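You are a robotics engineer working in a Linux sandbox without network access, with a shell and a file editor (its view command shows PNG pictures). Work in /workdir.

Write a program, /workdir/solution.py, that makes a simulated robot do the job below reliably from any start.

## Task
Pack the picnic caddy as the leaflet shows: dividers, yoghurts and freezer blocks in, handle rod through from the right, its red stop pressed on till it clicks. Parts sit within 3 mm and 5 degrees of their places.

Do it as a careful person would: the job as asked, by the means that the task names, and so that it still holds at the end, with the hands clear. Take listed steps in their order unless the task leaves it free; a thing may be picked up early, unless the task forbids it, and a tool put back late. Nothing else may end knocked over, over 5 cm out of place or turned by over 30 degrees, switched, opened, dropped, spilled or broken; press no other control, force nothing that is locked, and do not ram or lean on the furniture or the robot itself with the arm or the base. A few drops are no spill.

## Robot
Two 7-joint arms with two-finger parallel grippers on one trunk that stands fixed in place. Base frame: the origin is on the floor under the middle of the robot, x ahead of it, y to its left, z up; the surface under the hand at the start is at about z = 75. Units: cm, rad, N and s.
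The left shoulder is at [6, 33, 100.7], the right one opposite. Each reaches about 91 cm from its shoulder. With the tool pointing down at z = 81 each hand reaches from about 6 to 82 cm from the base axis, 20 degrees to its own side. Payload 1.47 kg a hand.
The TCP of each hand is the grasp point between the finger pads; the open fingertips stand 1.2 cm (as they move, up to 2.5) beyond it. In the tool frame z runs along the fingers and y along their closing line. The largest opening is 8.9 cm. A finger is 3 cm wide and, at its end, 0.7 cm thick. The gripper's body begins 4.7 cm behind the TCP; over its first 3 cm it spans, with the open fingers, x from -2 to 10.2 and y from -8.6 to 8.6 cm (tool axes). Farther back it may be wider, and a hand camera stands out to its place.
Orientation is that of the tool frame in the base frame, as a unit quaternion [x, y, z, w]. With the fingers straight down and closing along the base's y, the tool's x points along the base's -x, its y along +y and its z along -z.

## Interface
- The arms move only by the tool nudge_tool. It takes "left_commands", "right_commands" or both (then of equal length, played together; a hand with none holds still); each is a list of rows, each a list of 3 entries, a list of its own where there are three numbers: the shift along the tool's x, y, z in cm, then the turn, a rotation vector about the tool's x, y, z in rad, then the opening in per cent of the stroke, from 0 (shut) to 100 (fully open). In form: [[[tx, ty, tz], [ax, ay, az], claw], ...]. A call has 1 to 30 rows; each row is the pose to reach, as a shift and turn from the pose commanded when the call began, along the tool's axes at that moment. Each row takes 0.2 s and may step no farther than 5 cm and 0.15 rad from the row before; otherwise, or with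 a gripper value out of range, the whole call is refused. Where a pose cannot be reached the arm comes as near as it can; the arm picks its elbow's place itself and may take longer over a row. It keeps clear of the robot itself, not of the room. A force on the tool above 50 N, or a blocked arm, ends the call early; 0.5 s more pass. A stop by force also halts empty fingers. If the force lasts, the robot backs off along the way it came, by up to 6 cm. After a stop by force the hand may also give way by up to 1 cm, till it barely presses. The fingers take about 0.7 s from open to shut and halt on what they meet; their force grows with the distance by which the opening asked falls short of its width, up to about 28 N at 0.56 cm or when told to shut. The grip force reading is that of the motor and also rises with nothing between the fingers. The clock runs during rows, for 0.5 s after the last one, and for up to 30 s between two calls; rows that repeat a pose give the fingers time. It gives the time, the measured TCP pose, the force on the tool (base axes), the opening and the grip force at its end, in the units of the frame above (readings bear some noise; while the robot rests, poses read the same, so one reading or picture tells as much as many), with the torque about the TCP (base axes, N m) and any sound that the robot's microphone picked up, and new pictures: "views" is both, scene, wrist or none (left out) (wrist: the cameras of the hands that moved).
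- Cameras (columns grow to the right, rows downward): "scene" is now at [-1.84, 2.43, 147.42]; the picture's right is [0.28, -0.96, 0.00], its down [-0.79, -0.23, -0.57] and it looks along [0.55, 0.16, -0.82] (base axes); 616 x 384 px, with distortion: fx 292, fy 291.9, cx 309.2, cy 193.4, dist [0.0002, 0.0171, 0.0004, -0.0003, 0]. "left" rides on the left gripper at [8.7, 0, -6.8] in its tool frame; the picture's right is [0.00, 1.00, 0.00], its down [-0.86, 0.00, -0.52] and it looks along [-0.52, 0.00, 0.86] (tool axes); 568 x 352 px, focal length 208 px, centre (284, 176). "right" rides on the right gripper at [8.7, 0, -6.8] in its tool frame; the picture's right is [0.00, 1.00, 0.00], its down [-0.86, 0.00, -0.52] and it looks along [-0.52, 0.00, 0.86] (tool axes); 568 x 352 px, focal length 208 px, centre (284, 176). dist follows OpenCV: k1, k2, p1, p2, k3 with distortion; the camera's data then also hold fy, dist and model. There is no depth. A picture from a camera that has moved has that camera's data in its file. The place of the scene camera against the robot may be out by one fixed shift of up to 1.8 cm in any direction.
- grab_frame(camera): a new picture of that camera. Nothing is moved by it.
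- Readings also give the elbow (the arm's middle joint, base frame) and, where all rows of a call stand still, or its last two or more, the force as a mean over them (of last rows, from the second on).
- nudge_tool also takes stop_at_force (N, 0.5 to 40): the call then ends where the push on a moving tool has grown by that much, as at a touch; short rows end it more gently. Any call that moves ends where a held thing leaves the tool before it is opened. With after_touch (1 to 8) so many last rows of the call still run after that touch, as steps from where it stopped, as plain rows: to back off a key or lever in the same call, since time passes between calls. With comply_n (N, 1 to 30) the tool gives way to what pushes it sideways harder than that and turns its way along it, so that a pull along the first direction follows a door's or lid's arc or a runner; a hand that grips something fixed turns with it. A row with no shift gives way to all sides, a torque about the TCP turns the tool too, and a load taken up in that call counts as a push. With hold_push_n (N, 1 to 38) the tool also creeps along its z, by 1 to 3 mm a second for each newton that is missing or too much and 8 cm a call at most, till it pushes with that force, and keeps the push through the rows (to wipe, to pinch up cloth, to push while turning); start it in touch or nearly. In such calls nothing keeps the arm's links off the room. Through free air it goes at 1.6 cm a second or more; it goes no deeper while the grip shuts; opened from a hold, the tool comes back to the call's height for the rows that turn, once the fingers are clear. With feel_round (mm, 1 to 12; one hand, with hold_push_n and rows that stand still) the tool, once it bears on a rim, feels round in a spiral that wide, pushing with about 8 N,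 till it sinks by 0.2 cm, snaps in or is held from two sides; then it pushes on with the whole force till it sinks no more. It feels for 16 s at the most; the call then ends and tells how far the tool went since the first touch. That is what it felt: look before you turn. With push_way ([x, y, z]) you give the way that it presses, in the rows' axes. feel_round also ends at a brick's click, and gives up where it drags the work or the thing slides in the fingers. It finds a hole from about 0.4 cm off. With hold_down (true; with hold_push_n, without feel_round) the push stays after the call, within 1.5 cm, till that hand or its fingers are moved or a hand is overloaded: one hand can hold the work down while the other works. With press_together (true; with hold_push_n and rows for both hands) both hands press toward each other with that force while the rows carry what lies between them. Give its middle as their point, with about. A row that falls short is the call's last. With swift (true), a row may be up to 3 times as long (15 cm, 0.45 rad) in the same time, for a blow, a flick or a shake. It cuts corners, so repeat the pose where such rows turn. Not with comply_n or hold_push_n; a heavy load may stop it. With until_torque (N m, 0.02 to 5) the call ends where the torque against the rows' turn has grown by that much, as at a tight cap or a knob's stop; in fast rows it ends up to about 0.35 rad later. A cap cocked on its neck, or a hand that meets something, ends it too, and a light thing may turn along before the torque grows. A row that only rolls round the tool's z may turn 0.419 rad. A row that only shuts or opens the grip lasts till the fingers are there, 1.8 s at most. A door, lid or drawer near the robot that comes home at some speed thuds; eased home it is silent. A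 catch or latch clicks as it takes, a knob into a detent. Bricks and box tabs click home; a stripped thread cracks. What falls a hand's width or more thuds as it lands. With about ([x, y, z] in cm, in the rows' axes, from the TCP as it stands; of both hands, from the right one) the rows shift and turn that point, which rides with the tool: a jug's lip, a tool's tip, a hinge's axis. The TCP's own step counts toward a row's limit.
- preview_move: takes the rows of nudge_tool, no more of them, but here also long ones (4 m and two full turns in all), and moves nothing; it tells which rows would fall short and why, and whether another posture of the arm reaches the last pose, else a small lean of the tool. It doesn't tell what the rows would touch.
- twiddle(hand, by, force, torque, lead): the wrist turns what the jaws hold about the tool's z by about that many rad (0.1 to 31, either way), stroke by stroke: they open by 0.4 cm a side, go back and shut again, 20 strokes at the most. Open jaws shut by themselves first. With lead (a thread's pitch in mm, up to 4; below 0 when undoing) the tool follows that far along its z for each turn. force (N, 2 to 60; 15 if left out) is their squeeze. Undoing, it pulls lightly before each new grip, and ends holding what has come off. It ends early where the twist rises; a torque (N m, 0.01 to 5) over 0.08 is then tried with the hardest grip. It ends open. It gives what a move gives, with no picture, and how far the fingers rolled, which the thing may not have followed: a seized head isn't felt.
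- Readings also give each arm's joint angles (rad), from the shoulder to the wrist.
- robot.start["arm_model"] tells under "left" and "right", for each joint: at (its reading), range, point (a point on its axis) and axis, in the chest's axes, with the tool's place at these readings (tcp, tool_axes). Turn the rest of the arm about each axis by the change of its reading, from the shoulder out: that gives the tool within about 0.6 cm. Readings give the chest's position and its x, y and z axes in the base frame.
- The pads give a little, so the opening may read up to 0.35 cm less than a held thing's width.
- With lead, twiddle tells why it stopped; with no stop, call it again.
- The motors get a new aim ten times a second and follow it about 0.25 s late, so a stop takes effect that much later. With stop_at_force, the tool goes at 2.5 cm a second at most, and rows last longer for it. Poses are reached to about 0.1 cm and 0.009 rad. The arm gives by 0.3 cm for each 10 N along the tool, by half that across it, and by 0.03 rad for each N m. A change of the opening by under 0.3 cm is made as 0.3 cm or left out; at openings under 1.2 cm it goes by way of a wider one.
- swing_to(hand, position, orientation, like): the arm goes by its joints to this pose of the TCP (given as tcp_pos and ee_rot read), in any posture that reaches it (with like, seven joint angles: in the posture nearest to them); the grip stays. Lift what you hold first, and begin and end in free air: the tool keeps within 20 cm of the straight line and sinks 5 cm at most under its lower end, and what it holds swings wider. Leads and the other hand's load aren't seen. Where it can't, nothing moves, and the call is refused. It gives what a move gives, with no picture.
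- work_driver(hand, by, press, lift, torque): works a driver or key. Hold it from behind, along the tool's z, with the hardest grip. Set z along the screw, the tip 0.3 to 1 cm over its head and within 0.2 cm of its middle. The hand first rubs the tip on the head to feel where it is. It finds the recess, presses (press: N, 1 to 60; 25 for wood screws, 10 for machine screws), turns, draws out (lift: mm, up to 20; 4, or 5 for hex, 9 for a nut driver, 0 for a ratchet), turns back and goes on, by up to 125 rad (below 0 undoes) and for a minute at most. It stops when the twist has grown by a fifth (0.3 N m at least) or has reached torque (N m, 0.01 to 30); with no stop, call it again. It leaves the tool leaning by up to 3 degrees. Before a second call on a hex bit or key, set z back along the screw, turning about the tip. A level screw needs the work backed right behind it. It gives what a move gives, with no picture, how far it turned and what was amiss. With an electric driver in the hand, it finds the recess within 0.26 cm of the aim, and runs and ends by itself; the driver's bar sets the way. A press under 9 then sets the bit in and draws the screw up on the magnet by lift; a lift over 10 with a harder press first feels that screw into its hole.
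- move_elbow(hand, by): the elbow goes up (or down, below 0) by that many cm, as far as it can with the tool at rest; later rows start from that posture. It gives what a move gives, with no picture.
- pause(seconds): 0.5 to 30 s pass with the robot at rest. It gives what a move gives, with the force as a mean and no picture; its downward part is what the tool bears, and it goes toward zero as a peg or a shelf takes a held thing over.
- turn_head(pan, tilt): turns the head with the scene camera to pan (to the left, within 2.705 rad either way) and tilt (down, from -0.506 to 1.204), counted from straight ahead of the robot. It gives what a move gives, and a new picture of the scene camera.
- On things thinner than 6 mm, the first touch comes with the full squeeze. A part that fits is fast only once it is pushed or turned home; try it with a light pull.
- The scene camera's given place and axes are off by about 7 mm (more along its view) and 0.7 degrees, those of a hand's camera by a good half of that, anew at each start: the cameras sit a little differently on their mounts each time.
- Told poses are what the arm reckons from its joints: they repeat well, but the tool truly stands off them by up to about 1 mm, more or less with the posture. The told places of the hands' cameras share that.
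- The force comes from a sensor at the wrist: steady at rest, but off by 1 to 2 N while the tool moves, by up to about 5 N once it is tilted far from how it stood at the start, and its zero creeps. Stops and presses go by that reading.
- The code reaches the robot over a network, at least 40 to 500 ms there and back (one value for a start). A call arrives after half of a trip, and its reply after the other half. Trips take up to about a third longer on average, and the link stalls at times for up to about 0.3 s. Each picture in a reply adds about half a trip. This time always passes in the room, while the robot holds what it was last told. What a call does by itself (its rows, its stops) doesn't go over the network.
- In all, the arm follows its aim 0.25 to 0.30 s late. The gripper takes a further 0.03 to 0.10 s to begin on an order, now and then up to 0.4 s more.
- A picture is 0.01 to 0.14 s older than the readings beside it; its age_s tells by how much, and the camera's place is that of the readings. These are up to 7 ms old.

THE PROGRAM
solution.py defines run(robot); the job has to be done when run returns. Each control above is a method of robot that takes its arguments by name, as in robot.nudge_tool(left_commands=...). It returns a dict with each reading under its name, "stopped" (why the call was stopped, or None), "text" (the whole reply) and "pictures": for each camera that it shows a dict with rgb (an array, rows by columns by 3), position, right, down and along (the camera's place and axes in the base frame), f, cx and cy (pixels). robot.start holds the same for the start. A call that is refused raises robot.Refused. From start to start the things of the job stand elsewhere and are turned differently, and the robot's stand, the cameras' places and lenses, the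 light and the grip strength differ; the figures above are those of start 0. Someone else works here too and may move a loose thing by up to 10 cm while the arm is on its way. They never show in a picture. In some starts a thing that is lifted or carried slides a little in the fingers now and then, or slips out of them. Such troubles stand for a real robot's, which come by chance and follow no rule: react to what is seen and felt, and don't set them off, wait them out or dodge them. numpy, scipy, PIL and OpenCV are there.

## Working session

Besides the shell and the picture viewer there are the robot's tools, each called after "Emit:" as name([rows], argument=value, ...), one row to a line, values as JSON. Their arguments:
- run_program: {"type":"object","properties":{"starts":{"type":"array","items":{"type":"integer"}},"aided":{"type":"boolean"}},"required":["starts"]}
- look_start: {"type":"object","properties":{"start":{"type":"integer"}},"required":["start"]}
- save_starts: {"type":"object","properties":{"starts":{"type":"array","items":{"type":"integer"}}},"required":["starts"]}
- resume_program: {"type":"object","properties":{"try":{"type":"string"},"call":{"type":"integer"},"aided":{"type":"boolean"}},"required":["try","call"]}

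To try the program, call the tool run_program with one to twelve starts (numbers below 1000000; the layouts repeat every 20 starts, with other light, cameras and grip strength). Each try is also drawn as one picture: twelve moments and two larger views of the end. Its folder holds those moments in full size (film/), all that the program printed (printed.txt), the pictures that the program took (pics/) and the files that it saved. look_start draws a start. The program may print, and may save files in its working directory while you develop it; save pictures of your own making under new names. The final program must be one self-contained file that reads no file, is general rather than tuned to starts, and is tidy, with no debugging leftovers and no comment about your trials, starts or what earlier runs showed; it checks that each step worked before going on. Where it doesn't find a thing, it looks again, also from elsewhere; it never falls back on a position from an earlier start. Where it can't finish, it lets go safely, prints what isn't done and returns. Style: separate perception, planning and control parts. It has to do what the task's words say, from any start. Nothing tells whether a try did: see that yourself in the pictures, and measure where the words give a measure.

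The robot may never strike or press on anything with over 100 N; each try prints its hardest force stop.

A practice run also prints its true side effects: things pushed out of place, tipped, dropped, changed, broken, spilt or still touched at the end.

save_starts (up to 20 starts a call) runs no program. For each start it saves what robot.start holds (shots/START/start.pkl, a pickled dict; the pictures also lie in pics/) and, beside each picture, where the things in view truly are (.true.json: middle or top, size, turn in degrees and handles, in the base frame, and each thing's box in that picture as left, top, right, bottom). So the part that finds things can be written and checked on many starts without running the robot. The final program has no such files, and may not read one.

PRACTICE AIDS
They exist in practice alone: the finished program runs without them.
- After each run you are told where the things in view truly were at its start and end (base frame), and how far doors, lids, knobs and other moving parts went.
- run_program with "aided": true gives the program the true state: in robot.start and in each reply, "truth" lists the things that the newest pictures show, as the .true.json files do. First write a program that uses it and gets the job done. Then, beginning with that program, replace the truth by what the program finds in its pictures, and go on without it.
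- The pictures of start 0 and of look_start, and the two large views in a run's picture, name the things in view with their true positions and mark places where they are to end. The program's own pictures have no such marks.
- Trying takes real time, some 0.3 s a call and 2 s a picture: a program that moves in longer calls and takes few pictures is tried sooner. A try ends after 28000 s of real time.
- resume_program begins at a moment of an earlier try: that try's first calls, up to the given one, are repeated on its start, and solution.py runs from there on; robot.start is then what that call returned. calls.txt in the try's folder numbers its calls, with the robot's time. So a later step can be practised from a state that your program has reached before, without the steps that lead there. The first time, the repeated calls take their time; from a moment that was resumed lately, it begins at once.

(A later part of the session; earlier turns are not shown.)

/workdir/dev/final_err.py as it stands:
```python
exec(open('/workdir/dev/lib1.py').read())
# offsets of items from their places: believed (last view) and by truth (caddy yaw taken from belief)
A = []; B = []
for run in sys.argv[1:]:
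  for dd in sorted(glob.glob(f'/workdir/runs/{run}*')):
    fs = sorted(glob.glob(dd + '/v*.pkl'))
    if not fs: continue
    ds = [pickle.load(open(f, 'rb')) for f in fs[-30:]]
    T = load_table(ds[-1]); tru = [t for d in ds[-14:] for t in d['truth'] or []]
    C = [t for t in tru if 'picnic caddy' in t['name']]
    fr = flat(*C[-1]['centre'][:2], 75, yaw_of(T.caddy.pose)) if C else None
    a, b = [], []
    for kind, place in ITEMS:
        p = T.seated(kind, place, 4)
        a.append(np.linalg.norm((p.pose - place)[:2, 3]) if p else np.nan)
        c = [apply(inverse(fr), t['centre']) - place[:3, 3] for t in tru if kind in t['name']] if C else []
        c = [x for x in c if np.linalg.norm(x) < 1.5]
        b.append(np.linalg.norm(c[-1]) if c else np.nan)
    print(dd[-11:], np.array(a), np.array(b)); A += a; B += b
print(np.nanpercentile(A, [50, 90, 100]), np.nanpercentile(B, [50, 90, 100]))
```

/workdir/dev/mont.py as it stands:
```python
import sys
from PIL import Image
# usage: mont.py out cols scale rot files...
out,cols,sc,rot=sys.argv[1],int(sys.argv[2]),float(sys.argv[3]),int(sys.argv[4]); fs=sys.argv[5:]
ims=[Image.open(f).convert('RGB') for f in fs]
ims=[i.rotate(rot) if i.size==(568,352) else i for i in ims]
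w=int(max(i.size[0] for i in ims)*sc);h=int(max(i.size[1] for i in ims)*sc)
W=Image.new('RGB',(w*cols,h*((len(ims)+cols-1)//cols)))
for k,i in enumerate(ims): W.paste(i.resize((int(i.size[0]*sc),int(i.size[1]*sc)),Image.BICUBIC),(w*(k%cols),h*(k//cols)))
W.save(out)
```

Emit:
run_program(starts=[100,103,105,106,111,114,116,118], aided=true)

```text
start 100: the program ran to its end; ended at 1164 s after 573 calls; force stops 0; side effects: none; picture: runs/027_start100/film.png
truly, at the start (base frame, cm): wooden picnic caddy middle [45.5, 18.0, 82.8], turned 130.0 degrees; short divider middle [42.7, 58.4, 77.8], turned -90.0 degrees; short divider middle [42.7, 43.6, 77.8], turned -90.0 degrees; short divider middle [37.7, 58.4, 77.8], turned -90.0 degrees; long divider middle [47.5, 51.0, 77.8], turned -90.0 degrees; handle rod middle [32.3, 51.0, 77.0], turned -74.0 degrees; sealed grape yoghurt middle [43.0, -1.2, 80.3], turned -89.0 degrees; sealed grape yoghurt middle [43.2, -8.8, 80.3], turned -89.0 degrees; sealed grape yoghurt middle [43.4, -16.4, 80.3], turned -89.0 degrees; blue freezer block middle [43.5, -24.0, 80.2], turned -89.0 degrees; sealed orange yoghurt middle [33.8, -1.4, 80.3], turned -89.0 degrees; sealed orange yoghurt middle [34.0, -9.0, 80.3], turned -89.0 degrees; sealed orange yoghurt middle [34.2, -16.6, 80.3], turned -89.0 degrees; blue freezer block middle [34.3, -24.2, 80.2], turned -89.0 degrees; red end stop middle [37.3, 43.6, 76.3], turned -90.0 degrees; right caddy tray middle [38.7, -12.7, 75.6], turned -89.0 degrees
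truly, at the end (base frame, cm): wooden picnic caddy middle [44.9, 18.7, 82.8], turned -91.0 degrees; short divider middle [44.8, 13.0, 78.1], turned 179.0 degrees; short divider middle [45.1, 24.3, 78.1], turned -1.0 degrees; short divider middle [45.0, 18.7, 78.1], turned 179.0 degrees; long divider middle [45.0, 18.6, 78.1], turned -91.0 degrees; handle rod middle [44.9, 18.5, 88.9], turned -1.0 degrees; sealed grape yoghurt middle [47.6, 9.9, 80.6], turned 19.0 degrees; sealed grape yoghurt middle [48.0, 27.0, 80.6], turned -91.0 degrees; sealed grape yoghurt middle [47.7, 15.8, 80.6], turned -92.0 degrees; blue freezer block middle [41.9, 15.9, 80.5], turned -88.0 degrees; sealed orange yoghurt middle [42.4, 27.2, 80.6], turned -92.0 degrees; sealed orange yoghurt middle [42.2, 21.5, 80.6], turned -92.0 degrees; sealed orange yoghurt middle [42.0, 10.3, 80.6], turned -92.0 degrees; blue freezer block middle [47.9, 21.4, 80.5], turned -91.0 degrees; red end stop middle [45.2, 31.7, 88.9], turned -1.0 degrees; left caddy tray middle [39.5, 51.0, 75.9], turned -90.0 degrees
[34] turn the label to the front: the left hand fell short by 2.5 cm (stopped in row 17 (left hand): the held thing left the tool; the 
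[255] put in the grape yoghurt: the left hand fell short by 17.5 cm (stopped in row 5 (left hand): the held thing left the tool; the com
[434] thread the rod: the left hand fell short by 39.1 cm (stopped in row 4 (left hand): the held thing left the tool; the commanded pos
[573] The caddy is packed.
calls 573 clock 1164

start 103: the program ran to its end; ended at 1117 s after 567 calls; force stops 0; side effects: none; picture: runs/027_start103/film.png
truly, at the start (base frame, cm): wooden picnic caddy middle [52.6, 18.5, 82.8], turned -101.0 degrees; short divider middle [47.2, 56.3, 77.8], turned -94.0 degrees; short divider middle [46.2, 41.6, 77.8], turned -94.0 degrees; short divider middle [42.2, 56.7, 77.8], turned -94.0 degrees; long divider middle [51.5, 48.6, 77.8], turned -94.0 degrees; handle rod middle [36.3, 49.6, 77.0], turned -78.0 degrees; sealed grape yoghurt middle [48.5, -2.2, 80.3], turned -90.0 degrees; sealed grape yoghurt middle [48.5, -9.8, 80.3], turned -90.0 degrees; sealed grape yoghurt middle [48.5, -17.4, 80.3], turned -90.0 degrees; blue freezer block middle [48.5, -25.0, 80.2], turned -90.0 degrees; sealed orange yoghurt middle [39.3, -2.2, 80.3], turned -90.0 degrees; sealed orange yoghurt middle [39.3, -9.8, 80.3], turned -90.0 degrees; sealed orange yoghurt middle [39.3, -17.4, 80.3], turned -90.0 degrees; blue freezer block middle [39.3, -25.0, 80.2], turned -90.0 degrees; red end stop middle [40.8, 41.9, 76.3], turned -94.0 degrees; right caddy tray middle [43.9, -13.6, 75.6], turned -90.0 degrees
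truly, at the end (base frame, cm): wooden picnic caddy middle [49.1, 18.8, 82.8], turned -89.0 degrees; short divider middle [49.1, 24.5, 78.1], turned 1.0 degrees; short divider middle [49.1, 18.8, 78.1], turned -179.0 degrees; short divider middle [49.2, 13.1, 78.1], turned -179.0 degrees; long divider middle [49.2, 18.8, 78.1], turned -89.0 degrees; handle rod middle [49.1, 18.7, 88.9], turned 1.0 degrees; sealed grape yoghurt middle [52.1, 16.0, 80.6], turned -90.0 degrees; sealed grape yoghurt middle [52.0, 27.5, 80.6], turned -90.0 degrees; sealed grape yoghurt middle [52.1, 10.3, 80.6], turned -91.0 degrees; blue freezer block middle [46.4, 16.1, 80.5], turned -87.0 degrees; sealed orange yoghurt middle [46.3, 27.2, 80.6], turned -90.0 degrees; sealed orange yoghurt middle [46.3, 21.6, 80.6], turned -90.0 degrees; sealed orange yoghurt middle [46.5, 10.3, 80.6], turned -90.0 degrees; blue freezer block middle [52.0, 21.6, 80.5], turned -90.0 degrees; red end stop middle [49.0, 31.9, 88.9], turned 1.0 degrees; left caddy tray middle [43.5, 49.2, 75.9], turned -94.0 degrees
[163] put in the short divider: the short divider is not where it was
[567] The caddy is packed.
calls 567 clock 1117

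start 105: the program ran to its end; ended at 828 s after 410 calls; force stops 0; side effects: none; picture: runs/027_start105/film.png
truly, at the start (base frame, cm): wooden picnic caddy middle [49.0, 0.0, 82.8], turned -95.0 degrees; short divider middle [41.8, 38.0, 77.8], turned -90.0 degrees; short divider middle [41.8, 23.2, 77.8], turned -90.0 degrees; short divider middle [36.8, 38.0, 77.8], turned -90.0 degrees; long divider middle [46.6, 30.6, 77.8], turned -90.0 degrees; handle rod middle [31.4, 30.6, 77.0], turned -74.0 degrees; sealed grape yoghurt middle [42.4, -18.9, 80.3], turned -88.0 degrees; sealed grape yoghurt middle [42.7, -26.5, 80.3], turned -88.0 degrees; sealed grape yoghurt middle [43.0, -34.1, 80.3], turned -88.0 degrees; blue freezer block middle [43.3, -41.7, 80.2], turned -88.0 degrees; sealed orange yoghurt middle [33.2, -19.2, 80.3], turned -88.0 degrees; sealed orange yoghurt middle [33.5, -26.8, 80.3], turned -88.0 degrees; sealed orange yoghurt middle [33.8, -34.4, 80.3], turned -88.0 degrees; blue freezer block middle [34.1, -42.0, 80.2], turned -88.0 degrees; red end stop middle [36.4, 23.2, 76.3], turned -90.0 degrees; bar spoon middle [52.5, -36.0, 75.4], turned 88.0 degrees
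truly, at the end (base frame, cm): wooden picnic caddy middle [49.0, 0.2, 82.8], turned -95.0 degrees; short divider middle [49.0, 0.2, 78.1], turned -5.0 degrees; short divider middle [49.5, 5.9, 78.1], turned -5.0 degrees; short divider middle [48.5, -5.4, 78.1], turned -5.0 degrees; long divider middle [49.0, 0.2, 78.1], turned -95.0 degrees; handle rod middle [49.0, 0.0, 88.9], turned -5.0 degrees; sealed grape yoghurt middle [52.7, 8.5, 80.6], turned -96.0 degrees; sealed grape yoghurt middle [51.6, -2.7, 80.6], turned -99.0 degrees; sealed grape yoghurt middle [51.1, -8.5, 80.6], turned -96.0 degrees; blue freezer block middle [52.2, 2.9, 80.5], turned -98.0 degrees; sealed orange yoghurt middle [46.8, 8.8, 80.6], turned -96.0 degrees; sealed orange yoghurt middle [46.5, 3.3, 80.6], turned -96.0 degrees; sealed orange yoghurt middle [45.4, -7.9, 80.6], turned -96.0 degrees; blue freezer block middle [46.0, -2.2, 80.5], turned -95.0 degrees; red end stop middle [50.2, 13.2, 88.9], turned -5.0 degrees; left caddy tray middle [38.5, 30.6, 75.9], turned -90.0 degrees
[410] The caddy is packed.
calls 410 clock 828

start 106: the program ran to its end; ended at 995 s after 444 calls; force stops 0; side effects: none; picture: runs/027_start106/film.png
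truly, at the start (base frame, cm): wooden picnic caddy middle [55.7, 1.1, 82.8], turned -86.0 degrees; short divider middle [46.2, 38.4, 77.8], turned -92.0 degrees; short divider middle [45.7, 23.6, 77.8], turned -92.0 degrees; short divider middle [41.2, 38.5, 77.8], turned -92.0 degrees; long divider middle [50.7, 30.8, 77.8], turned -92.0 degrees; handle rod middle [35.5, 31.3, 77.0], turned -76.0 degrees; sealed grape yoghurt middle [47.2, -20.2, 80.3], turned -87.0 degrees; sealed grape yoghurt middle [47.6, -27.8, 80.3], turned -87.0 degrees; sealed grape yoghurt middle [48.1, -35.4, 80.3], turned -87.0 degrees; blue freezer block middle [48.5, -43.0, 80.2], turned -87.0 degrees; sealed orange yoghurt middle [38.0, -20.7, 80.3], turned -87.0 degrees; sealed orange yoghurt middle [38.4, -28.3, 80.3], turned -87.0 degrees; sealed orange yoghurt middle [38.9, -35.9, 80.3], turned -87.0 degrees; blue freezer block middle [39.3, -43.5, 80.2], turned -87.0 degrees; red end stop middle [40.3, 23.8, 76.3], turned -92.0 degrees; right caddy tray middle [43.2, -31.8, 75.6], turned -87.0 degrees
truly, at the end (base frame, cm): wooden picnic caddy middle [52.5, 1.1, 82.8], turned -89.0 degrees; short divider middle [52.6, -4.6, 78.1], turned 0.0 degrees; short divider middle [52.4, 6.7, 78.1], turned 1.0 degrees; short divider middle [52.5, 1.1, 78.1], turned 1.0 degrees; long divider middle [52.5, 1.1, 78.1], turned -89.0 degrees; handle rod middle [52.5, 0.9, 88.9], turned 1.0 degrees; sealed grape yoghurt middle [55.3, -1.7, 80.6], turned -89.0 degrees; sealed grape yoghurt middle [55.2, 9.6, 80.6], turned -90.0 degrees; sealed grape yoghurt middle [55.4, -7.4, 80.6], turned -92.0 degrees; blue freezer block middle [49.7, -1.7, 80.5], turned -89.0 degrees; sealed orange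 yoghurt middle [49.6, 3.8, 80.6], turned -90.0 degrees; sealed orange yoghurt middle [49.6, 9.6, 80.6], turned -90.0 degrees; sealed orange yoghurt middle [49.7, -7.4, 80.6], turned -91.0 degrees; blue freezer block middle [55.4, 3.9, 80.5], turned -89.0 degrees; red end stop middle [52.4, 14.1, 88.9], turned 1.0 degrees; left caddy tray middle [42.7, 31.1, 75.9], turned -92.0 degrees
[373] press the stop on: the stop is not where it was
[444] The caddy is packed.
calls 444 clock 995

start 111: the program ran to its end; ended at 1027 s after 468 calls; force stops 0; side effects: none; picture: runs/027_start111/film.png
truly, at the start (base frame, cm): wooden picnic caddy middle [51.6, 26.6, 82.8], turned -81.0 degrees; short divider middle [46.2, 64.1, 77.8], turned -88.0 degrees; short divider middle [46.6, 49.3, 77.8], turned -88.0 degrees; short divider middle [41.2, 63.9, 77.8], turned -88.0 degrees; long divider middle [51.2, 56.8, 77.8], turned -88.0 degrees; handle rod middle [36.0, 56.4, 77.0], turned -73.0 degrees; sealed grape yoghurt middle [48.0, 1.2, 80.3], turned -92.0 degrees; sealed grape yoghurt middle [47.7, -6.4, 80.3], turned -92.0 degrees; sealed grape yoghurt middle [47.4, -14.0, 80.3], turned -92.0 degrees; blue freezer block middle [47.1, -21.6, 80.2], turned -92.0 degrees; sealed orange yoghurt middle [38.8, 1.5, 80.3], turned -92.0 degrees; sealed orange yoghurt middle [38.5, -6.1, 80.3], turned -92.0 degrees; sealed orange yoghurt middle [38.2, -13.6, 80.3], turned -92.0 degrees; blue freezer block middle [37.9, -21.2, 80.2], turned -92.0 degrees; red end stop middle [41.2, 49.1, 76.3], turned -88.0 degrees; right caddy tray middle [43.0, -10.0, 75.6], turned -92.0 degrees
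truly, at the end (base frame, cm): wooden picnic caddy middle [48.1, 26.9, 82.8], turned -90.0 degrees; short divider middle [48.1, 32.6, 78.1], turned -180.0 degrees; short divider middle [48.1, 21.2, 78.1], turned -180.0 degrees; long divider middle [48.1, 26.9, 78.1], turned -90.0 degrees; handle rod middle [48.1, 26.7, 88.9], turned -180.0 degrees; sealed grape yoghurt middle [50.9, 24.2, 80.6], turned -91.0 degrees; sealed grape yoghurt middle [51.1, 35.4, 80.6], turned -90.0 degrees; sealed grape yoghurt middle [50.9, 18.4, 80.6], turned -89.0 degrees; blue freezer block middle [45.2, 24.1, 80.5], turned -90.0 degrees; sealed orange yoghurt middle [45.2, 35.3, 80.6], turned -90.0 degrees; sealed orange yoghurt middle [45.3, 29.8, 80.6], turned -90.0 degrees; sealed orange yoghurt middle [45.2, 18.3, 80.6], turned -90.0 degrees; blue freezer block middle [51.1, 29.8, 80.5], turned -93.0 degrees; red end stop middle [48.0, 39.9, 88.9], turned 0.0 degrees; paper straw middle [62.2, 78.1, 85.8], turned -84.0 degrees; left caddy tray middle [43.1, 56.6, 75.9], turned -88.0 degrees
[468] The caddy is packed.
calls 468 clock 1027

start 114: the program ran to its end; ended at 1311 s after 594 calls; force stops 0; side effects: none; picture: runs/027_start114/film.png
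truly, at the start (base frame, cm): wooden picnic caddy middle [39.8, 7.1, 82.8], turned -90.0 degrees; short divider middle [35.8, 44.9, 77.8], turned -87.0 degrees; short divider middle [36.4, 30.1, 77.8], turned -87.0 degrees; short divider middle [30.8, 44.7, 77.8], turned -87.0 degrees; long divider middle [40.9, 37.7, 77.8], turned -87.0 degrees; handle rod middle [25.7, 37.1, 77.0], turned -72.0 degrees; sealed grape yoghurt middle [38.2, -12.7, 80.3], turned -92.0 degrees; sealed grape yoghurt middle [38.0, -20.3, 80.3], turned -92.0 degrees; sealed grape yoghurt middle [37.7, -27.9, 80.3], turned -92.0 degrees; blue freezer block middle [37.5, -35.5, 80.2], turned -92.0 degrees; sealed orange yoghurt middle [29.0, -12.4, 80.3], turned -92.0 degrees; sealed orange yoghurt middle [28.8, -20.0, 80.3], turned -92.0 degrees; sealed orange yoghurt middle [28.5, -27.6, 80.3], turned -92.0 degrees; blue freezer block middle [28.3, -35.2, 80.2], turned -92.0 degrees; red end stop middle [31.1, 29.9, 76.3], turned -87.0 degrees; right caddy tray middle [33.2, -23.9, 75.6], turned -92.0 degrees
truly, at the end (base frame, cm): wooden picnic caddy middle [39.8, 7.1, 82.8], turned -90.0 degrees; short divider middle [39.9, 12.8, 78.1], turned 0.0 degrees; short divider middle [39.8, 7.1, 78.1], turned 0.0 degrees; short divider middle [39.8, 1.4, 78.1], turned 0.0 degrees; long divider middle [39.9, 7.1, 78.1], turned -90.0 degrees; handle rod middle [25.7, 37.1, 77.0], turned -112.0 degrees; sealed grape yoghurt middle [42.9, 15.7, 80.6], turned -91.0 degrees; sealed grape yoghurt middle [42.8, 4.3, 80.6], turned -90.0 degrees; sealed grape yoghurt middle [42.6, -1.6, 80.6], turned -92.0 degrees; blue freezer block middle [42.8, 10.0, 80.5], turned -93.0 degrees; sealed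 orange yoghurt middle [37.2, 15.6, 80.6], turned -95.0 degrees; sealed orange yoghurt middle [37.0, 9.9, 80.6], turned -91.0 degrees; sealed orange yoghurt middle [37.0, -1.4, 80.6], turned -91.0 degrees; blue freezer block middle [36.9, 4.2, 80.5], turned -91.0 degrees; red end stop middle [31.0, 29.9, 76.3], turned -88.0 degrees; mug middle [52.0, 44.5, 79.7], turned 110.0 degrees
[418] put in all yoghurts and freezer blocks: the fingers met something on their way to the orange yoghurt
[444] thread the rod: the rod is not between the fingers
[589] thread the rod: no rod was found
[594] Not done: thread the rod; press the stop on; centre the grape yoghurt
calls 594 clock 1311

start 116: the program ran to its end; ended at 997 s after 529 calls; force stops 0; side effects: none; picture: runs/027_start116/film.png
truly, at the start (base frame, cm): wooden picnic caddy middle [40.9, 15.4, 82.8], turned 95.0 degrees; short divider middle [35.7, 54.3, 77.8], turned -89.0 degrees; short divider middle [35.9, 39.5, 77.8], turned -89.0 degrees; short divider middle [30.7, 54.2, 77.8], turned -89.0 degrees; long divider middle [40.6, 46.9, 77.8], turned -89.0 degrees; handle rod middle [25.4, 46.7, 77.0], turned -73.0 degrees; sealed grape yoghurt middle [37.5, -4.6, 80.3], turned -89.0 degrees; sealed grape yoghurt middle [37.6, -12.2, 80.3], turned -89.0 degrees; sealed grape yoghurt middle [37.8, -19.8, 80.3], turned -89.0 degrees; blue freezer block middle [38.0, -27.4, 80.2], turned -89.0 degrees; sealed orange yoghurt middle [28.3, -4.8, 80.3], turned -89.0 degrees; sealed orange yoghurt middle [28.4, -12.4, 80.3], turned -89.0 degrees; sealed orange yoghurt middle [28.6, -20.0, 80.3], turned -89.0 degrees; blue freezer block middle [28.8, -27.6, 80.2], turned -89.0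 degrees; red end stop middle [30.5, 39.4, 76.3], turned -89.0 degrees; blue ice cream ball middle [56.3, -12.0, 77.9], turned -10.0 degrees
truly, at the end (base frame, cm): wooden picnic caddy middle [37.6, 15.6, 82.8], turned -90.0 degrees; short divider middle [37.6, 21.3, 78.1], turned 0.0 degrees; short divider middle [37.6, 9.9, 78.1], turned 0.0 degrees; short divider middle [37.6, 15.6, 78.1], turned -180.0 degrees; long divider middle [37.6, 15.6, 78.1], turned -90.0 degrees; handle rod middle [37.6, 15.4, 88.9], turned 11.0 degrees; sealed grape yoghurt middle [40.5, 24.0, 80.6], turned -90.0 degrees; sealed grape yoghurt middle [40.3, 12.8, 80.6], turned -89.0 degrees; sealed grape yoghurt middle [40.4, 7.2, 80.6], turned -89.0 degrees; blue freezer block middle [40.5, 18.5, 80.5], turned -91.0 degrees; sealed orange yoghurt middle [34.8, 24.1, 80.6], turned -90.0 degrees; sealed orange yoghurt middle [34.8, 18.4, 80.6], turned -90.0 degrees; sealed orange yoghurt middle [34.9, 7.1, 80.6], turned -90.0 degrees; blue freezer block middle [34.8, 12.8, 80.5], turned -90.0 degrees; red end stop middle [37.5, 28.6, 88.9], turned 0.0 degrees; mug middle [52.0, 54.5, 79.7], turned 110.0 degrees
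[529] The caddy is packed.
calls 529 clock 997

start 118: the program ran to its end; ended at 1081 s after 477 calls; force stops 0; side effects: none; picture: runs/027_start118/film.png
truly, at the start (base frame, cm): wooden picnic caddy middle [55.8, 15.1, 82.8], turned -70.0 degrees; short divider middle [52.2, 55.6, 77.8], turned -93.0 degrees; short divider middle [51.6, 40.8, 77.8], turned -93.0 degrees; short divider middle [47.2, 55.9, 77.8], turned -93.0 degrees; long divider middle [56.7, 48.0, 77.8], turned -93.0 degrees; handle rod middle [41.5, 48.7, 77.0], turned -77.0 degrees; sealed grape yoghurt middle [52.7, -4.1, 80.3], turned -91.0 degrees; sealed grape yoghurt middle [52.6, -11.7, 80.3], turned -91.0 degrees; sealed grape yoghurt middle [52.5, -19.3, 80.3], turned -91.0 degrees; blue freezer block middle [52.5, -26.9, 80.2], turned -91.0 degrees; sealed orange yoghurt middle [43.5, -4.0, 80.3], turned -91.0 degrees; sealed orange yoghurt middle [43.4, -11.6, 80.3], turned -91.0 degrees; sealed orange yoghurt middle [43.3, -19.2, 80.3], turned -91.0 degrees; blue freezer block middle [43.3, -26.8, 80.2], turned -91.0 degrees; red end stop middle [46.2, 41.1, 76.3], turned -93.0 degrees; right caddy tray middle [48.0, -15.4, 75.6], turned -91.0 degrees
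truly, at the end (base frame, cm): wooden picnic caddy middle [52.2, 14.8, 82.8], turned -92.0 degrees; short divider middle [52.3, 14.8, 78.1], turned -2.0 degrees; short divider middle [52.4, 20.5, 78.1], turned -2.0 degrees; short divider middle [52.1, 9.1, 78.1], turned -2.0 degrees; long divider middle [52.3, 14.8, 78.1], turned 88.0 degrees; handle rod middle [52.2, 14.6, 88.9], turned -2.0 degrees; sealed grape yoghurt middle [55.4, 23.1, 80.6], turned -92.0 degrees; sealed grape yoghurt middle [55.0, 11.9, 80.6], turned -92.0 degrees; sealed grape yoghurt middle [54.9, 6.2, 80.6], turned -92.0 degrees; blue freezer block middle [49.3, 12.1, 80.5], turned -92.0 degrees; sealed orange yoghurt middle [49.7, 23.3, 80.6], turned -92.0 degrees; sealed orange yoghurt middle [49.5, 17.7, 80.6], turned -92.0 degrees; sealed orange yoghurt middle [49.2, 6.4, 80.6], turned -92.0 degrees; blue freezer block middle [55.2, 17.5, 80.5], turned -92.0 degrees; red end stop middle [52.6, 27.8, 88.9], turned -1.0 degrees; left caddy tray middle [48.8, 48.4, 75.9], turned -93.0 degrees
[477] The caddy is packed.
calls 477 clock 1081
```

```bash
cd /workdir; python dev/final_err.py runs/027_* 2>&1 | tail -10; awk '$1>=60' runs/027_start114/notes.txt | grep -v "^[0-9]* [0-9]*   feel\|  grip\|STEP" | cut -c1-260 | sed -n '25,120p'
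```

```text
numpy/lib/_nanfunctions_impl.py:1616: RuntimeWarning: Mean of empty slice
  return np.nanmean(a, axis, out=out, keepdims=keepdims)
nan nan
152 287   see l+r | caddy s0.98 d0.03/0.1 err[0.03 0.11 0.13] tilt 0 | long divider@l s0.93 d0.33/4.6 err[0.02 0.09 0.04] tilt 4
155 293   see l+r | caddy s0.97 d0.01/0.1 err[0.02 0.1  0.13] tilt 0 | long divider@l s0.93 d0.03/0.3 err[0.09 0.09 0.12] tilt 0
158 295   see l+r | caddy s0.98 d0.02/0.0 err[0.04 0.1  0.14] tilt 0 | long divider@l s0.97 d0.05/0.8 err[0.04 0.08 0.13] tilt 0
161 297   see l+r | caddy s0.97 d0.03/0.0 err[0.01 0.09 0.14] tilt 0 | long divider@l s0.91 d0.05/0.5 err[-0.02  0.09  0.23] tilt 1
164 300   see l+r | caddy s0.98 d0.01/0.0 err[0.02 0.1  0.14] tilt 0 | long divider@l s0.93 d0.01/0.4 err[0.01 0.1  0.23] tilt 1
169 304   see l+r | caddy s0.97 d0.06/0.1 err[0.03 0.04 0.14] tilt 0 | long divider@l s0.95 d0.02/0.6 err[0.06 0.02 0.19] tilt 1
172 306   see l+r | caddy s0.97 d0.02/0.3 err[0.02 0.03 0.06] tilt 0 | long divider@l s0.89 d0.01/0.4 err[ 0.05 -0.01  0.13] tilt 2
175 308   see l+r | caddy s0.95 d0.02/0.0 err[0.02 0.04 0.07] tilt 0 | long divider@l s0.92 d0.01/0.2 err[ 0.05 -0.01  0.13] tilt 2
180 312   see l+r | caddy s0.91 d0.04/0.4 err[0.09 0.07 0.16] tilt 0 | long divider@l s0.97 d0.02/0.4 err[0.03 0.05 0.15] tilt 1
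183 315   see l+r | caddy s0.91 d0.02/0.0 err[0.09 0.05 0.14] tilt 0 | long divider@l s0.95 d0.03/0.8 err[ 0.04 -0.01  0.2 ] tilt 1
186 318   see l+r | caddy s0.91 d0.02/0.0 err[0.08 0.06 0.13] tilt 0 | long divider@l s0.95 d0.01/0.2 err[0.03 0.01 0.12] tilt 1
191 323   see l+r | caddy s0.94 d0.05/0.2 err[0.03 0.09 0.12] tilt 0 | long divider@l s0.94 d0.04/0.3 err[-0.02  0.06  0.24] tilt 1
194 324   see l+r | caddy s0.91 d0.01/0.0 err[0.04 0.08 0.12] tilt 0 | long divider@l s0.93 d0.01/0.3 err[-0.01  0.04  0.25] tilt 1
197 327   see l+r | caddy s0.95 d0.01/0.1 err[0.05 0.08 0.13] tilt 0 | long divider@l s0.91 d0.04/0.4 err[0.07 0.04 0.24] tilt 1
199 338   rest long divider in caddy [0.  0.  3.1] [0. 0. 1.] 0.91
203 341   see l+r | caddy s0.97 d0.07/0.1 err[0.07 0.02 0.14] tilt 0 | long divider s0.94 d0.00/0.0 err[-0.03  0.02  0.09] tilt 0
203 341   plan freezer block 0.42 right [ 37.52 -35.5   80.2 ] tool z [-0.  0. -1.] grip [0.  0.  3.4] yaw 178 open 6.04 0.1s
207 352   see r | freezer block s0.92 d0.02/0.2 err[ 0.03 -0.01  0.01] tilt 0
214 367   see r | caddy s0.99 d0.04/0.2 err[0.06 0.03 0.11] tilt 0 | freezer block@r s0.84 d0.07/0.4 err[ 0.02 -0.03  0.01] tilt 0
217 377   rest freezer block in caddy [-2.84  2.84  5.55] [0. 0. 1.] 0.84
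220 380   see r | caddy s0.97 d0.02/0.0 err[0.05 0.04 0.09] tilt 0 | freezer block s0.90 d0.07/1.3 err[0.02 0.1  0.12] tilt 0
220 380   plan freezer block 0.96 right [ 28.31 -35.2   80.22] tool z [ 0.  0. -1.] grip [0.  0.  3.4] yaw -92 open 6.04 0.1s
223 387   see r | freezer block s0.95 d0.03/0.6 err[-0.01 -0.02  0.01] tilt 0
230 402   see r | caddy s0.87 d0.05/0.0 err[0.06 0.09 0.07] tilt 0 | freezer block@r s0.81 d0.07/0.5 err[ 0.01  0.03 -0.05] tilt 0
233 412   rest freezer block in caddy [ 2.84 -2.84  5.55] [0. 0. 1.] 0.81
236 416   see r | caddy s0.99 d0.08/0.1 err[0.07 0.01 0.06] tilt 0 | freezer block s0.89 d0.23/0.1 err[ 0.07 -0.01  0.05] tilt 0
240 422   see r | caddy s1.00 d0.03/0.0 err[ 0.08 -0.    0.05] tilt 0 | freezer block s0.88 d0.01/0.2 err[ 0.1  -0.02  0.03] tilt 0
246 433   rest freezer block in caddy [ 2.84 -2.84  5.55] [0. 0. 1.] 0.88
249 436   see r | caddy s1.00 d0.05/0.0 err[0.08 0.04 0.05] tilt 0 | freezer block s0.81 d0.11/0.0 err[-0.01  0.02  0.04] tilt 0
249 436   plan grape yoghurt 0.08 left [ 38.23 -12.7   80.33] tool z [ 0.  0. -1.] grip [0.   0.   4.18] yaw 99 open 6.18 1.8s
254 452   see l | grape yoghurt s0.93 d0.08/0.0 err[0.04 0.08 0.03] tilt 0
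260 463   see l | caddy s0.99 d0.03/0.1 err[0.11 0.06 0.07] tilt 0 | grape yoghurt@l s0.88 d0.15/0.1 err[-0.02  0.24 -0.03] tilt 0
264 476   rest grape yoghurt in caddy [-8.52  2.84  5.6 ] [0. 0. 1.] 0.88
267 479   see l | caddy s0.89 d0.02/0.1 err[0.11 0.04 0.09] tilt 0 | grape yoghurt s0.91 d0.25/0.0 err[0.02 0.01 0.08] tilt 0
272 488   see l | caddy s0.90 d0.03/0.1 err[0.1  0.02 0.1 ] tilt 0 | grape yoghurt s0.95 d0.02/0.0 err[ 0.02 -0.03  0.09] tilt 0
278 499   rest grape yoghurt in caddy [-8.52  2.84  5.6 ] [0. 0. 1.] 0.95
281 502   see l | caddy s0.93 d0.02/0.1 err[0.11 0.01 0.11] tilt 0 | grape yoghurt s0.92 d0.18/0.0 err[0.04 0.01 0.1 ] tilt 0
281 502   plan grape yoghurt 0.55 right [ 38.   -20.31  80.32] tool z [-0. -0. -1.] grip [0.39 0.46 4.18] yaw -41 open 6.18 2.2s
285 513   see r | grape yoghurt s0.94 d0.04/0.1 err[-0.01  0.04  0.01] tilt 0
292 528   see r | caddy s0.97 d0.08/0.1 err[0.07 0.07 0.1 ] tilt 0 | grape yoghurt@r s0.94 d0.53/3.8 err[ 0.36 -0.29 -0.3 ] tilt 0
296 537   see l+r | caddy s0.94 d0.04/0.1 err[0.09 0.05 0.07] tilt 0 | grape yoghurt@r s0.74 d0.20/2.0 err[ 0.23 -0.2  -0.14] tilt 0
300 548   rest grape yoghurt in caddy [2.84 2.84 5.6 ] [ 0. -0.  1.] 0.74
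303 551   see r | caddy s0.92 d0.01/0.1 err[0.08 0.04 0.08] tilt 0 | grape yoghurt s0.97 d0.18/0.0 err[-0.06  0.13  0.04] tilt 0
303 551   plan grape yoghurt 0.01 right [ 37.77 -27.93  80.29] tool z [-0. -0. -1.] grip [0.   0.   4.18] yaw -101 open 6.18 1.3s
308 566   see r | grape yoghurt s0.94 d0.03/0.0 err[ 0.05 -0.02 -0.01] tilt 0
314 577   see r | caddy s0.99 d0.07/0.3 err[0.14 0.08 0.08] tilt 0 | grape yoghurt@r s0.78 d0.26/0.4 err[-0.08 -0.14 -0.16] tilt 1
318 590   rest grape yoghurt in caddy [8.52 2.84 5.6 ] [0. 0. 1.] 0.78
321 593   see r | caddy s0.96 d0.05/0.1 err[0.1  0.05 0.09] tilt 0 | grape yoghurt s0.88 d0.25/0.1 err[0.09 0.14 0.  ] tilt 0
327 610   see l | caddy s0.90 d0.04/0.1 err[0.11 0.07 0.11] tilt 0 | grape yoghurt s0.87 d0.03/0.1 err[0.1  0.19 0.06] tilt 0
333 620   rest grape yoghurt in caddy [8.52 2.84 5.6 ] [0. 0. 1.] 0.87
336 623   see l | caddy s0.93 d0.03/0.1 err[0.09 0.05 0.13] tilt 0 | grape yoghurt s0.82 d0.03/0.0 err[0.02 0.15 0.06] tilt 0
336 623   plan orange yoghurt 0.9 left [ 29.04 -12.41  80.31] tool z [-0.    0.01 -1.  ] grip [ 0.52 -0.3   4.16] yaw 59 open 6.35 3.7s
343 642   see l | orange yoghurt s1.00 d0.09/0.0 err[0.11 0.05 0.01] tilt 0
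349 653   see l | caddy s0.88 d0.23/0.8 err[0.27 0.19 0.13] tilt 0 | orange yoghurt@l s0.98 d0.07/0.4 err[0.03 0.01 0.03] tilt 0
353 666   rest orange yoghurt in caddy [-8.52 -2.84  5.6 ] [ 0. -0.  1.] 0.98
356 669   see l | caddy s0.82 d0.17/1.0 err[0.39 0.07 0.12] tilt 0 | orange yoghurt s0.94 d0.10/0.1 err[ 0.08 -0.01  0.15] tilt 0
356 669   plan orange yoghurt 1.34 left [ 28.82 -20.01  80.33] tool z [-0.  0. -1.] grip [0.   0.   4.16] yaw 129 open 6.35 3.7s
360 680   see l | orange yoghurt s0.99 d0.07/0.0 err[0.07 0.02 0.05] tilt 0
367 694   see l | caddy s0.98 d0.27/1.5 err[0.12 0.02 0.14] tilt 0 | orange yoghurt@l s0.89 d0.14/0.5 err[-0.01  0.11  0.05] tilt 0
370 704   rest orange yoghurt in caddy [-2.84 -2.84  5.6 ] [ 0. -0.  1.] 0.89
373 707   see l | caddy s0.98 d0.03/0.2 err[0.1  0.04 0.14] tilt 0 | orange yoghurt s0.93 d0.08/0.0 err[0.15 0.05 0.1 ] tilt 0
373 707   plan orange yoghurt 2.25 left [ 28.56 -27.64  80.28] tool z [-0. -0. -1.] grip [-0.52 -0.3   4.16] yaw 119 open 6.35 25.4s
376 731   see l | orange yoghurt s0.98 d0.12/0.1 err[ 0.11  0.06 -0.01] tilt 0
383 744   see l | caddy s0.97 d0.04/0.1 err[0.08 0.08 0.13] tilt 0 | orange yoghurt@l s0.93 d0.14/0.7 err[ 0.1  -0.04  0.1 ] tilt 0
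387 756   rest orange yoghurt in caddy [ 8.52 -2.84  5.6 ] [ 0. -0.  1.] 0.93
390 760   see l | caddy s0.97 d0.05/0.1 err[0.12 0.03 0.13] tilt 0 | orange yoghurt s0.97 d0.14/0.0 err[0.14 0.05 0.08] tilt 0
398 778   see l+l+l+l | caddy s0.94 d0.05/0.1 err[0.07 0.06 0.13] tilt 0
398 778   see l+l+l+l | orange yoghurt s0.94 d0.05/0.1 err[0.06 0.08 0.11] tilt 0 | orange yoghurt s0.95 d0.07/0.0 err[0.16 0.11 0.1 ] tilt 0 | orange yoghurt s0.96 d0.03/0.0 err[0.14 0.1  0.1 ] tilt 0 | grape yoghurt s0.86 d0.05/0.0 err[-0.04  0.12  0.11] til
402 793   see l | caddy s0.90 d0.05/0.1 err[0.12 0.08 0.12] tilt 0 | freezer block s0.93 d0.02/0.0 err[0.16 0.04 0.12] tilt 0
408 802   rest freezer block in caddy [ 2.84 -2.84  5.55] [ 0. -0.  1.] 0.93
411 806   see l | caddy s0.90 d0.05/0.0 err[0.08 0.07 0.12] tilt 0 | freezer block s0.88 d0.05/0.2 err[0.1  0.09 0.11] tilt 0
416 848   see r | caddy s0.97 d0.04/0.1 err[0.09 0.03 0.1 ] tilt 0 | orange yoghurt s0.99 d0.10/0.1 err[0.06 0.09 0.08] tilt 0
418 851 PRINT put in all yoghurts and freezer blocks: the fingers met something on their way to the orange yoghurt
418 851 RECOVER
422 852   see s+l+r | caddy s0.98 d0.02/0.1 err[0.09 0.03 0.09] tilt 0
422 852   see s+l+r | orange yoghurt s1.00 d0.07/0.0 err[-0.    0.09  0.07] tilt 0 | orange yoghurt s0.95 d0.02/0.1 err[0.06 0.08 0.06] tilt 0 | orange yoghurt s1.00 d0.08/0.0 err[0.07 0.04 0.06] tilt 0 | grape yoghurt s0.96 d0.10/0.0 err[-0.14  0.09  0.08] ti
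432 879   see l+l+l+l | caddy s0.93 d0.04/0.2 err[0.1  0.07 0.1 ] tilt 0
432 879   see l+l+l+l | orange yoghurt s0.93 d0.05/0.1 err[0.06 0.09 0.08] tilt 0 | orange yoghurt s0.96 d0.08/0.1 err[0.15 0.11 0.1 ] tilt 0 | orange yoghurt s0.97 d0.06/0.0 err[0.14 0.1  0.09] tilt 0 | grape yoghurt s0.85 d0.07/0.0 err[-0.05  0.13  0.11] til
432 879   plan rod 7.26 right [25.77 37.21 76.99] tool z [-0.  0. -1.] grip [-1.35  0.    7.5 ] yaw 92 open 3.05 0.2s
440 906   see r | rod s0.91 d0.10/0.3 err[-0.02  0.01 -0.  ] tilt 90
444 912 PRINT thread the rod: the rod is not between the fingers
444 912 RECOVER
448 914   see s+l+r | caddy s0.96 d0.03/0.1 err[0.11 0.05 0.1 ] tilt 0
448 914 FORGET rod [25.78 37.11 77.  ]
448 914   see s+l+r | orange yoghurt s0.00? d0.00/0.0 err[0.07 0.06 0.09] tilt 0 | orange yoghurt s0.00? d0.00/0.0 err[0.18 0.08 0.08] tilt 0 | orange yoghurt s0.00? d0.00/0.0 err[0.16 0.07 0.09] tilt 0 | grape yoghurt s0.00? d0.00/0.0 err[-0.03  0.1   0.1 ] t
458 942   see l+l+l+l | caddy s0.94 d0.07/0.2 err[ 0.1  -0.01  0.07] tilt 0
458 942   see l+l+l+l | orange yoghurt s0.98 d0.04/0.0 err[0.04 0.04 0.02] tilt 0 | orange yoghurt s0.94 d0.21/0.0 err[0.1  0.24 0.07] tilt 0 | orange yoghurt s0.91 d0.14/0.0 err[0.1  0.16 0.05] tilt 0 | grape yoghurt s0.81 d0.16/0.0 err[-0.03  0.21  0.08] til
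458 942 FORGET freezer block [37.01  4.19 80.57]
458 942 FORGET freezer block [42.85 10.   80.6 ]
458 942   rest rod  [25.8  37.14 77.08] [ 0.05 -1.    0.01] 0.96
466 971   see l+l+l+l | caddy s0.92 d0.08/0.1 err[0.09 0.07 0.1 ] tilt 0
466 971   see l+l+l+l | orange yoghurt s0.92 d0.03/0.1 err[0.06 0.1  0.07] tilt 0 | orange yoghurt s0.93 d0.20/0.0 err[0.16 0.11 0.1 ] tilt 0 | orange yoghurt s0.95 d0.13/0.0 err[0.15 0.11 0.08] tilt 0 | grape yoghurt s0.84 d0.14/0.1 err[-0.04  0.13  0.12] til
466 971   rest freezer block in caddy [-2.92  2.97  5.56] [-0.02 -0.    1.  ] 0.95
474 997   see l+l+l+l | caddy s0.97 d0.08/0.1 err[ 0.12 -0.01  0.07] tilt 0
474 997   see l+l+l+l | orange yoghurt s1.00 d0.05/0.0 err[0.03 0.05 0.02] tilt 0 | orange yoghurt s0.78 d0.25/0.0 err[0.12 0.29 0.09] tilt 0 | orange yoghurt s0.89 d0.14/0.0 err[0.11 0.17 0.05] tilt 0 | grape yoghurt s0.88 d0.13/0.0 err[-0.02  0.2   0.1 ] til
474 997 FORGET freezer block [42.9   9.98 80.6 ]
```

```bash
cd /workdir; awk '$1>=390' runs/027_start114/notes.txt | grep -v "see .* orange yoghurt s.*| orange" | cut -c1-230 | head -80; cat dev/final_err.py
```

```text
390 760   see l | caddy s0.97 d0.05/0.1 err[0.12 0.03 0.13] tilt 0 | orange yoghurt s0.97 d0.14/0.0 err[0.14 0.05 0.08] tilt 0
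390 760 STEP put in all yoghurts and freezer blocks
398 778   see l+l+l+l | caddy s0.94 d0.05/0.1 err[0.07 0.06 0.13] tilt 0
402 793   see l | caddy s0.90 d0.05/0.1 err[0.12 0.08 0.12] tilt 0 | freezer block s0.93 d0.02/0.0 err[0.16 0.04 0.12] tilt 0
404 797   feel left 7 False short [ 0.01  0.04 -0.05] [ 0.  -0.4 -0.3]
405 798   grip left freezer block asked 0 got 1.76 28.1
408 802   feel left 4 True short [-0.   -0.03  0.99] [ 0.  -0.4 -0.1]
408 802   rest freezer block in caddy [ 2.84 -2.84  5.55] [ 0. -0.  1.] 0.93
411 806   see l | caddy s0.90 d0.05/0.0 err[0.08 0.07 0.12] tilt 0 | freezer block s0.88 d0.05/0.2 err[0.1  0.09 0.11] tilt 0
416 848   see r | caddy s0.97 d0.04/0.1 err[0.09 0.03 0.1 ] tilt 0 | orange yoghurt s0.99 d0.10/0.1 err[0.06 0.09 0.08] tilt 0
418 851   feel right 7 True short [0.09 0.11 2.52] [-0.7  0.6  0.7]
418 851 PRINT put in all yoghurts and freezer blocks: the fingers met something on their way to the orange yoghurt
418 851 RECOVER
422 852   see s+l+r | caddy s0.98 d0.02/0.1 err[0.09 0.03 0.09] tilt 0
432 879   see l+l+l+l | caddy s0.93 d0.04/0.2 err[0.1  0.07 0.1 ] tilt 0
432 879 STEP thread the rod
432 879   plan rod 7.26 right [25.77 37.21 76.99] tool z [-0.  0. -1.] grip [-1.35  0.    7.5 ] yaw 92 open 3.05 0.2s
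440 906   see r | rod s0.91 d0.10/0.3 err[-0.02  0.01 -0.  ] tilt 90
442 910   feel right 7 False short [-0.03  0.   -0.05] [-0.2  0.5  0.3]
444 912 PRINT thread the rod: the rod is not between the fingers
444 912 RECOVER
448 914   see s+l+r | caddy s0.96 d0.03/0.1 err[0.11 0.05 0.1 ] tilt 0
448 914 FORGET rod [25.78 37.11 77.  ]
458 942   see l+l+l+l | caddy s0.94 d0.07/0.2 err[ 0.1  -0.01  0.07] tilt 0
458 942 FORGET freezer block [37.01  4.19 80.57]
458 942 FORGET freezer block [42.85 10.   80.6 ]
458 942   rest rod  [25.8  37.14 77.08] [ 0.05 -1.    0.01] 0.96
466 971   see l+l+l+l | caddy s0.92 d0.08/0.1 err[0.09 0.07 0.1 ] tilt 0
466 971   rest freezer block in caddy [-2.92  2.97  5.56] [-0.02 -0.    1.  ] 0.95
474 997   see l+l+l+l | caddy s0.97 d0.08/0.1 err[ 0.12 -0.01  0.07] tilt 0
474 997 FORGET freezer block [42.9   9.98 80.6 ]
482 1016   see r+r+r+r | caddy s0.97 d0.15/0.1 err[0.07 0.14 0.07] tilt 0
482 1016   rest freezer block in caddy [-3.47  2.73  6.36] [-0.85  0.05 -0.53] 0.92
482 1016   plan rod 7.53 left [25.8  37.03 77.07] tool z [ 0. -0. -1.] grip [-1.35  0.   -9.  ] yaw -88 open 3.05 0.1s
488 1043   see l | rod s0.95 d0.07/0.1 err[-0.03 -0.01  0.06] tilt 90
490 1047   feel left 7 False short [-0.01 -0.02 -0.06] [-0.2 -0.3 -0.2]
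492 1050 PRINT thread the rod: the rod is not between the fingers
492 1050 RECOVER
496 1052   see s+l+r | caddy s0.99 d0.12/0.1 err[0.1  0.02 0.07] tilt 0
496 1052 FORGET rod [25.77 37.09 77.06]
504 1068   see l+l+l+l | caddy s0.96 d0.09/0.2 err[ 0.1  -0.07  0.04] tilt 0
504 1068 FORGET freezer block [43.23 10.08 81.35]
504 1068   rest rod  [25.8  37.09 77.07] [ 0.05 -1.    0.01] 0.95
512 1100   see l+l+l+l | caddy s0.95 d0.14/0.2 err[0.07 0.06 0.08] tilt 0
512 1100   rest freezer block in caddy [-2.94  2.96  5.56] [-0.02 -0.    1.  ] 0.91
520 1121   see l+l+l+l | caddy s0.94 d0.10/0.1 err[ 0.08 -0.03  0.05] tilt 0
528 1140   see r+r+r+r | caddy s0.95 d0.20/0.3 err[0.04 0.16 0.03] tilt 0
528 1140   plan rod 7.59 right [25.78 37.05 77.08] tool z [ 0. -0. -1.] grip [-1.35  0.   10.  ] yaw 93 open 3.05 0.1s
533 1163   see r | rod s0.89 d0.06/0.1 err[ 0.02 -0.05  0.08] tilt 90
535 1167   feel right 7 False short [ 0.05 -0.01 -0.02] [-0.9  0.6  0.8]
537 1170 PRINT thread the rod: the rod is not between the fingers
537 1170 RECOVER
541 1172   see s+l+r | caddy s1.00 d0.13/0.3 err[0.1  0.04 0.04] tilt 0
541 1172 FORGET rod [25.72 37.05 77.08]
551 1197   see l+l+l+l | caddy s0.95 d0.12/0.3 err[ 0.1  -0.07  0.01] tilt 0
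551 1197   rest rod  [25.85 37.1  77.13] [ 0.05 -1.    0.  ] 0.95
559 1229   see l+l+l+l | caddy s0.94 d0.14/0.3 err[0.08 0.04 0.1 ] tilt 0
567 1253   see l+l+l+l | caddy s0.96 d0.10/0.3 err[ 0.09 -0.05  0.06] tilt 0
575 1271   see r+r+r+r | caddy s0.99 d0.19/0.2 err[0.05 0.13 0.05] tilt 0
575 1271   plan rod 9.18 right [25.94 37.   77.11] tool z [ 0. -0. -1.] grip [-1.35  0.   10.  ] yaw 92 open 3.05 0.1s
581 1291   see r | rod s0.86 d0.25/0.7 err[-0.01 -0.04  0.1 ] tilt 90
583 1295   feel right 7 False short [-0.02  0.03  0.04] [-0.7  0.5  0.7]
585 1298 PRINT thread the rod: the rod is not between the fingers
585 1298 RECOVER
589 1300   see s+l+r | caddy s1.00 d0.13/0.7 err[0.02 0.   0.06] tilt 0
589 1300 FORGET rod [25.69 37.06 77.1 ]
589 1300 PRINT thread the rod: no rod was found
589 1300 RECOVER
592 1300   see s+l+r | caddy s1.00 d0.03/0.2 err[0.05 0.01 0.06] tilt 0
592 1300 PRINT thread the rod: no rod was found
594 1311 PRINT Not done: thread the rod; press the stop on; centre the grape yoghurt
exec(open('/workdir/dev/lib1.py').read())
# offsets of items from their places: believed (last view) and by truth (caddy yaw taken from belief)
A = []; B = []
for run in sys.argv[1:]:
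  for dd in sorted(glob.glob(f'/workdir/runs/{run}*')):
    fs = sorted(glob.glob(dd + '/v*.pkl'))
    if not fs: continue
    ds = [pickle.load(open(f, 'rb')) for f in fs[-30:]]
    T = load_table(ds[-1]); tru = [t for d in ds[-14:] for t in d['truth'] or []]
    C = [t for t in tru if 'picnic caddy' in t['name']]
    fr = flat(*C[-1]['centre'][:2], 75, yaw_of(T.caddy.pose)) if C else None
    a, b = [], []
    for kind, place in ITEMS:
        p = T.seated(kind, place, 4)
        a.append(np.linalg.norm((p.pose - place)[:2, 3]) if p else np.nan)
        c = [apply(inverse(fr), t['centre']) - place[:3, 3] for t in tru if kind in t['name']] if C else []
        c = [x for x in c if np.linalg.norm(x) < 1.5]
        b.append(np.linalg.norm(c[-1]) if c else np.nan)
    print(dd[-11:], np.array(a), np.array(b)); A += a; B += b
print(np.nanpercentile(A, [50, 90, 100]), np.nanpercentile(B, [50, 90, 100]))
```

```bash
cd /workdir; awk '$1>=412 && $1<=447' runs/027_start114/log.txt | cut -c1-200; ls runs/027_start114 | grep -v "^v0\|^o0"; python dev/mont.py /tmp/m.png 2 0.6 0 runs/027_start114/o0440.jpg runs/027_start114/o0416.jpg
```

```text
412 nudge_tool 839.6 {} ('L', 16, [39.92, 45.64, 104.09], [-1.0, 33.49, 129.6], -0.956, 2.21, [0.0, -0.4, -0.3]) 
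413 nudge_tool 840.9 {} ('R', 2, [40.03, -44.01, 103.96], [-1.5, -34.5, 129.48], -0.942, 6.36, [-0.4, 0.4, 0.4]) 
414 nudge_tool 844.8 {} ('R', 16, [36.89, -0.78, 94.85], [8.2, -30.2, 130.29], -1.292, 6.36, [-0.2, 0.2, 0.6]) 
415 nudge_tool 847.8 {'stop_at_force': 10} ('R', 7, [36.81, -0.81, 89.38], [9.93, -29.01, 129.89], -1.278, 6.36, [-0.7, 0.6, 0.0]) 
417 nudge_tool 849.4 {} ('R', 2, [36.76, -0.76, 88.41], [10.29, -28.8, 129.91], -1.272, 6.36, [-0.2, 0.2, 0.3]) 
418 nudge_tool 851.1 {'stop_at_force': 7} ('R', 9, [36.85, -0.69, 87.36], [10.67, -28.51, 129.71], -1.265, 6.36, [-0.7, 0.6, 0.7]) STOP
419 nudge_tool 852.4 {} ('R', 3, [36.78, -0.83, 91.14], [9.18, -29.5, 130.1], -1.283, 6.36, [-0.4, 0.5, 0.5]) 
423 nudge_tool 857.7 {} ('R', 14, [40.02, -35.04, 104.02], [-2.71, -34.9, 129.11], -0.979, 6.36, [-0.3, 0.4, 0.4]) 
424 nudge_tool 862.7 {} ('L', 17, [41.5, 16.86, 100.24], [0.51, 35.58, 129.79], -1.815, 2.21, [-0.3, 0.1, -0.5]) 
425 nudge_tool 865.7 {} ('L', 7, [42.08, 7.0, 99.02], [5.38, 32.79, 130.5], -2.115, 2.21, [0.1, 0.0, -0.3]) 
427 nudge_tool 870.2 {} ('L', 18, [41.99, 7.2, 99.03], [7.5, 31.38, 130.39], -0.71, 2.21, [-0.1, -0.2, -0.4]) 
429 nudge_tool 874.8 {} ('L', 18, [42.01, 7.13, 98.98], [10.89, 30.1, 129.89], 0.749, 2.21, [-0.3, -0.7, -0.2]) 
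431 nudge_tool 878.9 {} ('L', 16, [41.95, 7.15, 99.06], [7.29, 31.22, 130.4], 2.246, 2.21, [-0.2, -0.2, -0.5]) 
433 nudge_tool 885.3 {} ('L', 16, [40.52, 34.06, 102.54], [-2.0, 38.11, 128.9], 0.134, 2.21, [-0.2, -0.6, -0.4]) 
434 nudge_tool 887.6 {} ('L', 8, [40.03, 45.61, 103.99], [-2.31, 40.7, 128.19], -0.752, 2.21, [-0.1, -0.7, -0.1]) 
435 move_elbow 888.9 {'hand': 'left', 'by': 2.617904550901102} ('L', 0, [40.03, 45.57, 103.97], [-1.39, 35.5, 129.38], -0.901, 2.21, [-0.1, -0.4, -0.4]) 
436 nudge_tool 890.4 {} ('R', 2, [40.01, -35.02, 104.02], [-2.71, -34.9, 129.11], -0.979, 3.04, [-0.1, 0.5, 0.8]) 
437 nudge_tool 896.1 {} ('R', 24, [30.9, 6.89, 98.27], [8.51, -28.59, 129.98], 1.641, 3.04, [-0.5, 0.0, 0.7]) 
438 nudge_tool 899.6 {} ('R', 14, [26.22, 29.71, 95.18], [18.23, -12.11, 117.98], 2.995, 3.04, [-0.5, 0.4, 0.6]) 
439 nudge_tool 905.8 {'stop_at_force': 10} ('R', 15, [26.04, 29.75, 81.93], [20.2, -11.39, 115.59], 3.054, 3.04, [-0.1, 0.5, 0.9]) 
441 nudge_tool 907.5 {} ('R', 2, [26.17, 29.65, 80.91], [20.3, -11.29, 115.31], 3.056, 3.04, [-0.6, 0.3, 0.5]) 
442 nudge_tool 909.6 {'stop_at_force': 7} ('R', 7, [26.09, 29.62, 78.29], [20.51, -10.77, 114.29], 3.054, 3.04, [-0.2, 0.5, 0.3]) 
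443 nudge_tool 910.9 {} ('R', 2, [26.1, 29.61, 78.31], [20.5, -10.89, 114.3], 3.054, 2.39, [-0.3, 0.5, 0.6]) 
444 nudge_tool 912.2 {} ('R', 2, [26.1, 29.61, 78.31], [20.5, -10.89, 114.3], 3.054, 3.09, [-0.2, 0.5, 0.6]) 
445 nudge_tool 914.3 {} ('R', 7, [26.1, 29.64, 89.71], [19.1, -12.39, 117.7], 3.014, 3.09, [-0.6, 0.4, 0.6]) 
calls.txt
film
film.png
log.txt
notes.txt
pics
printed.txt
solution.py
```

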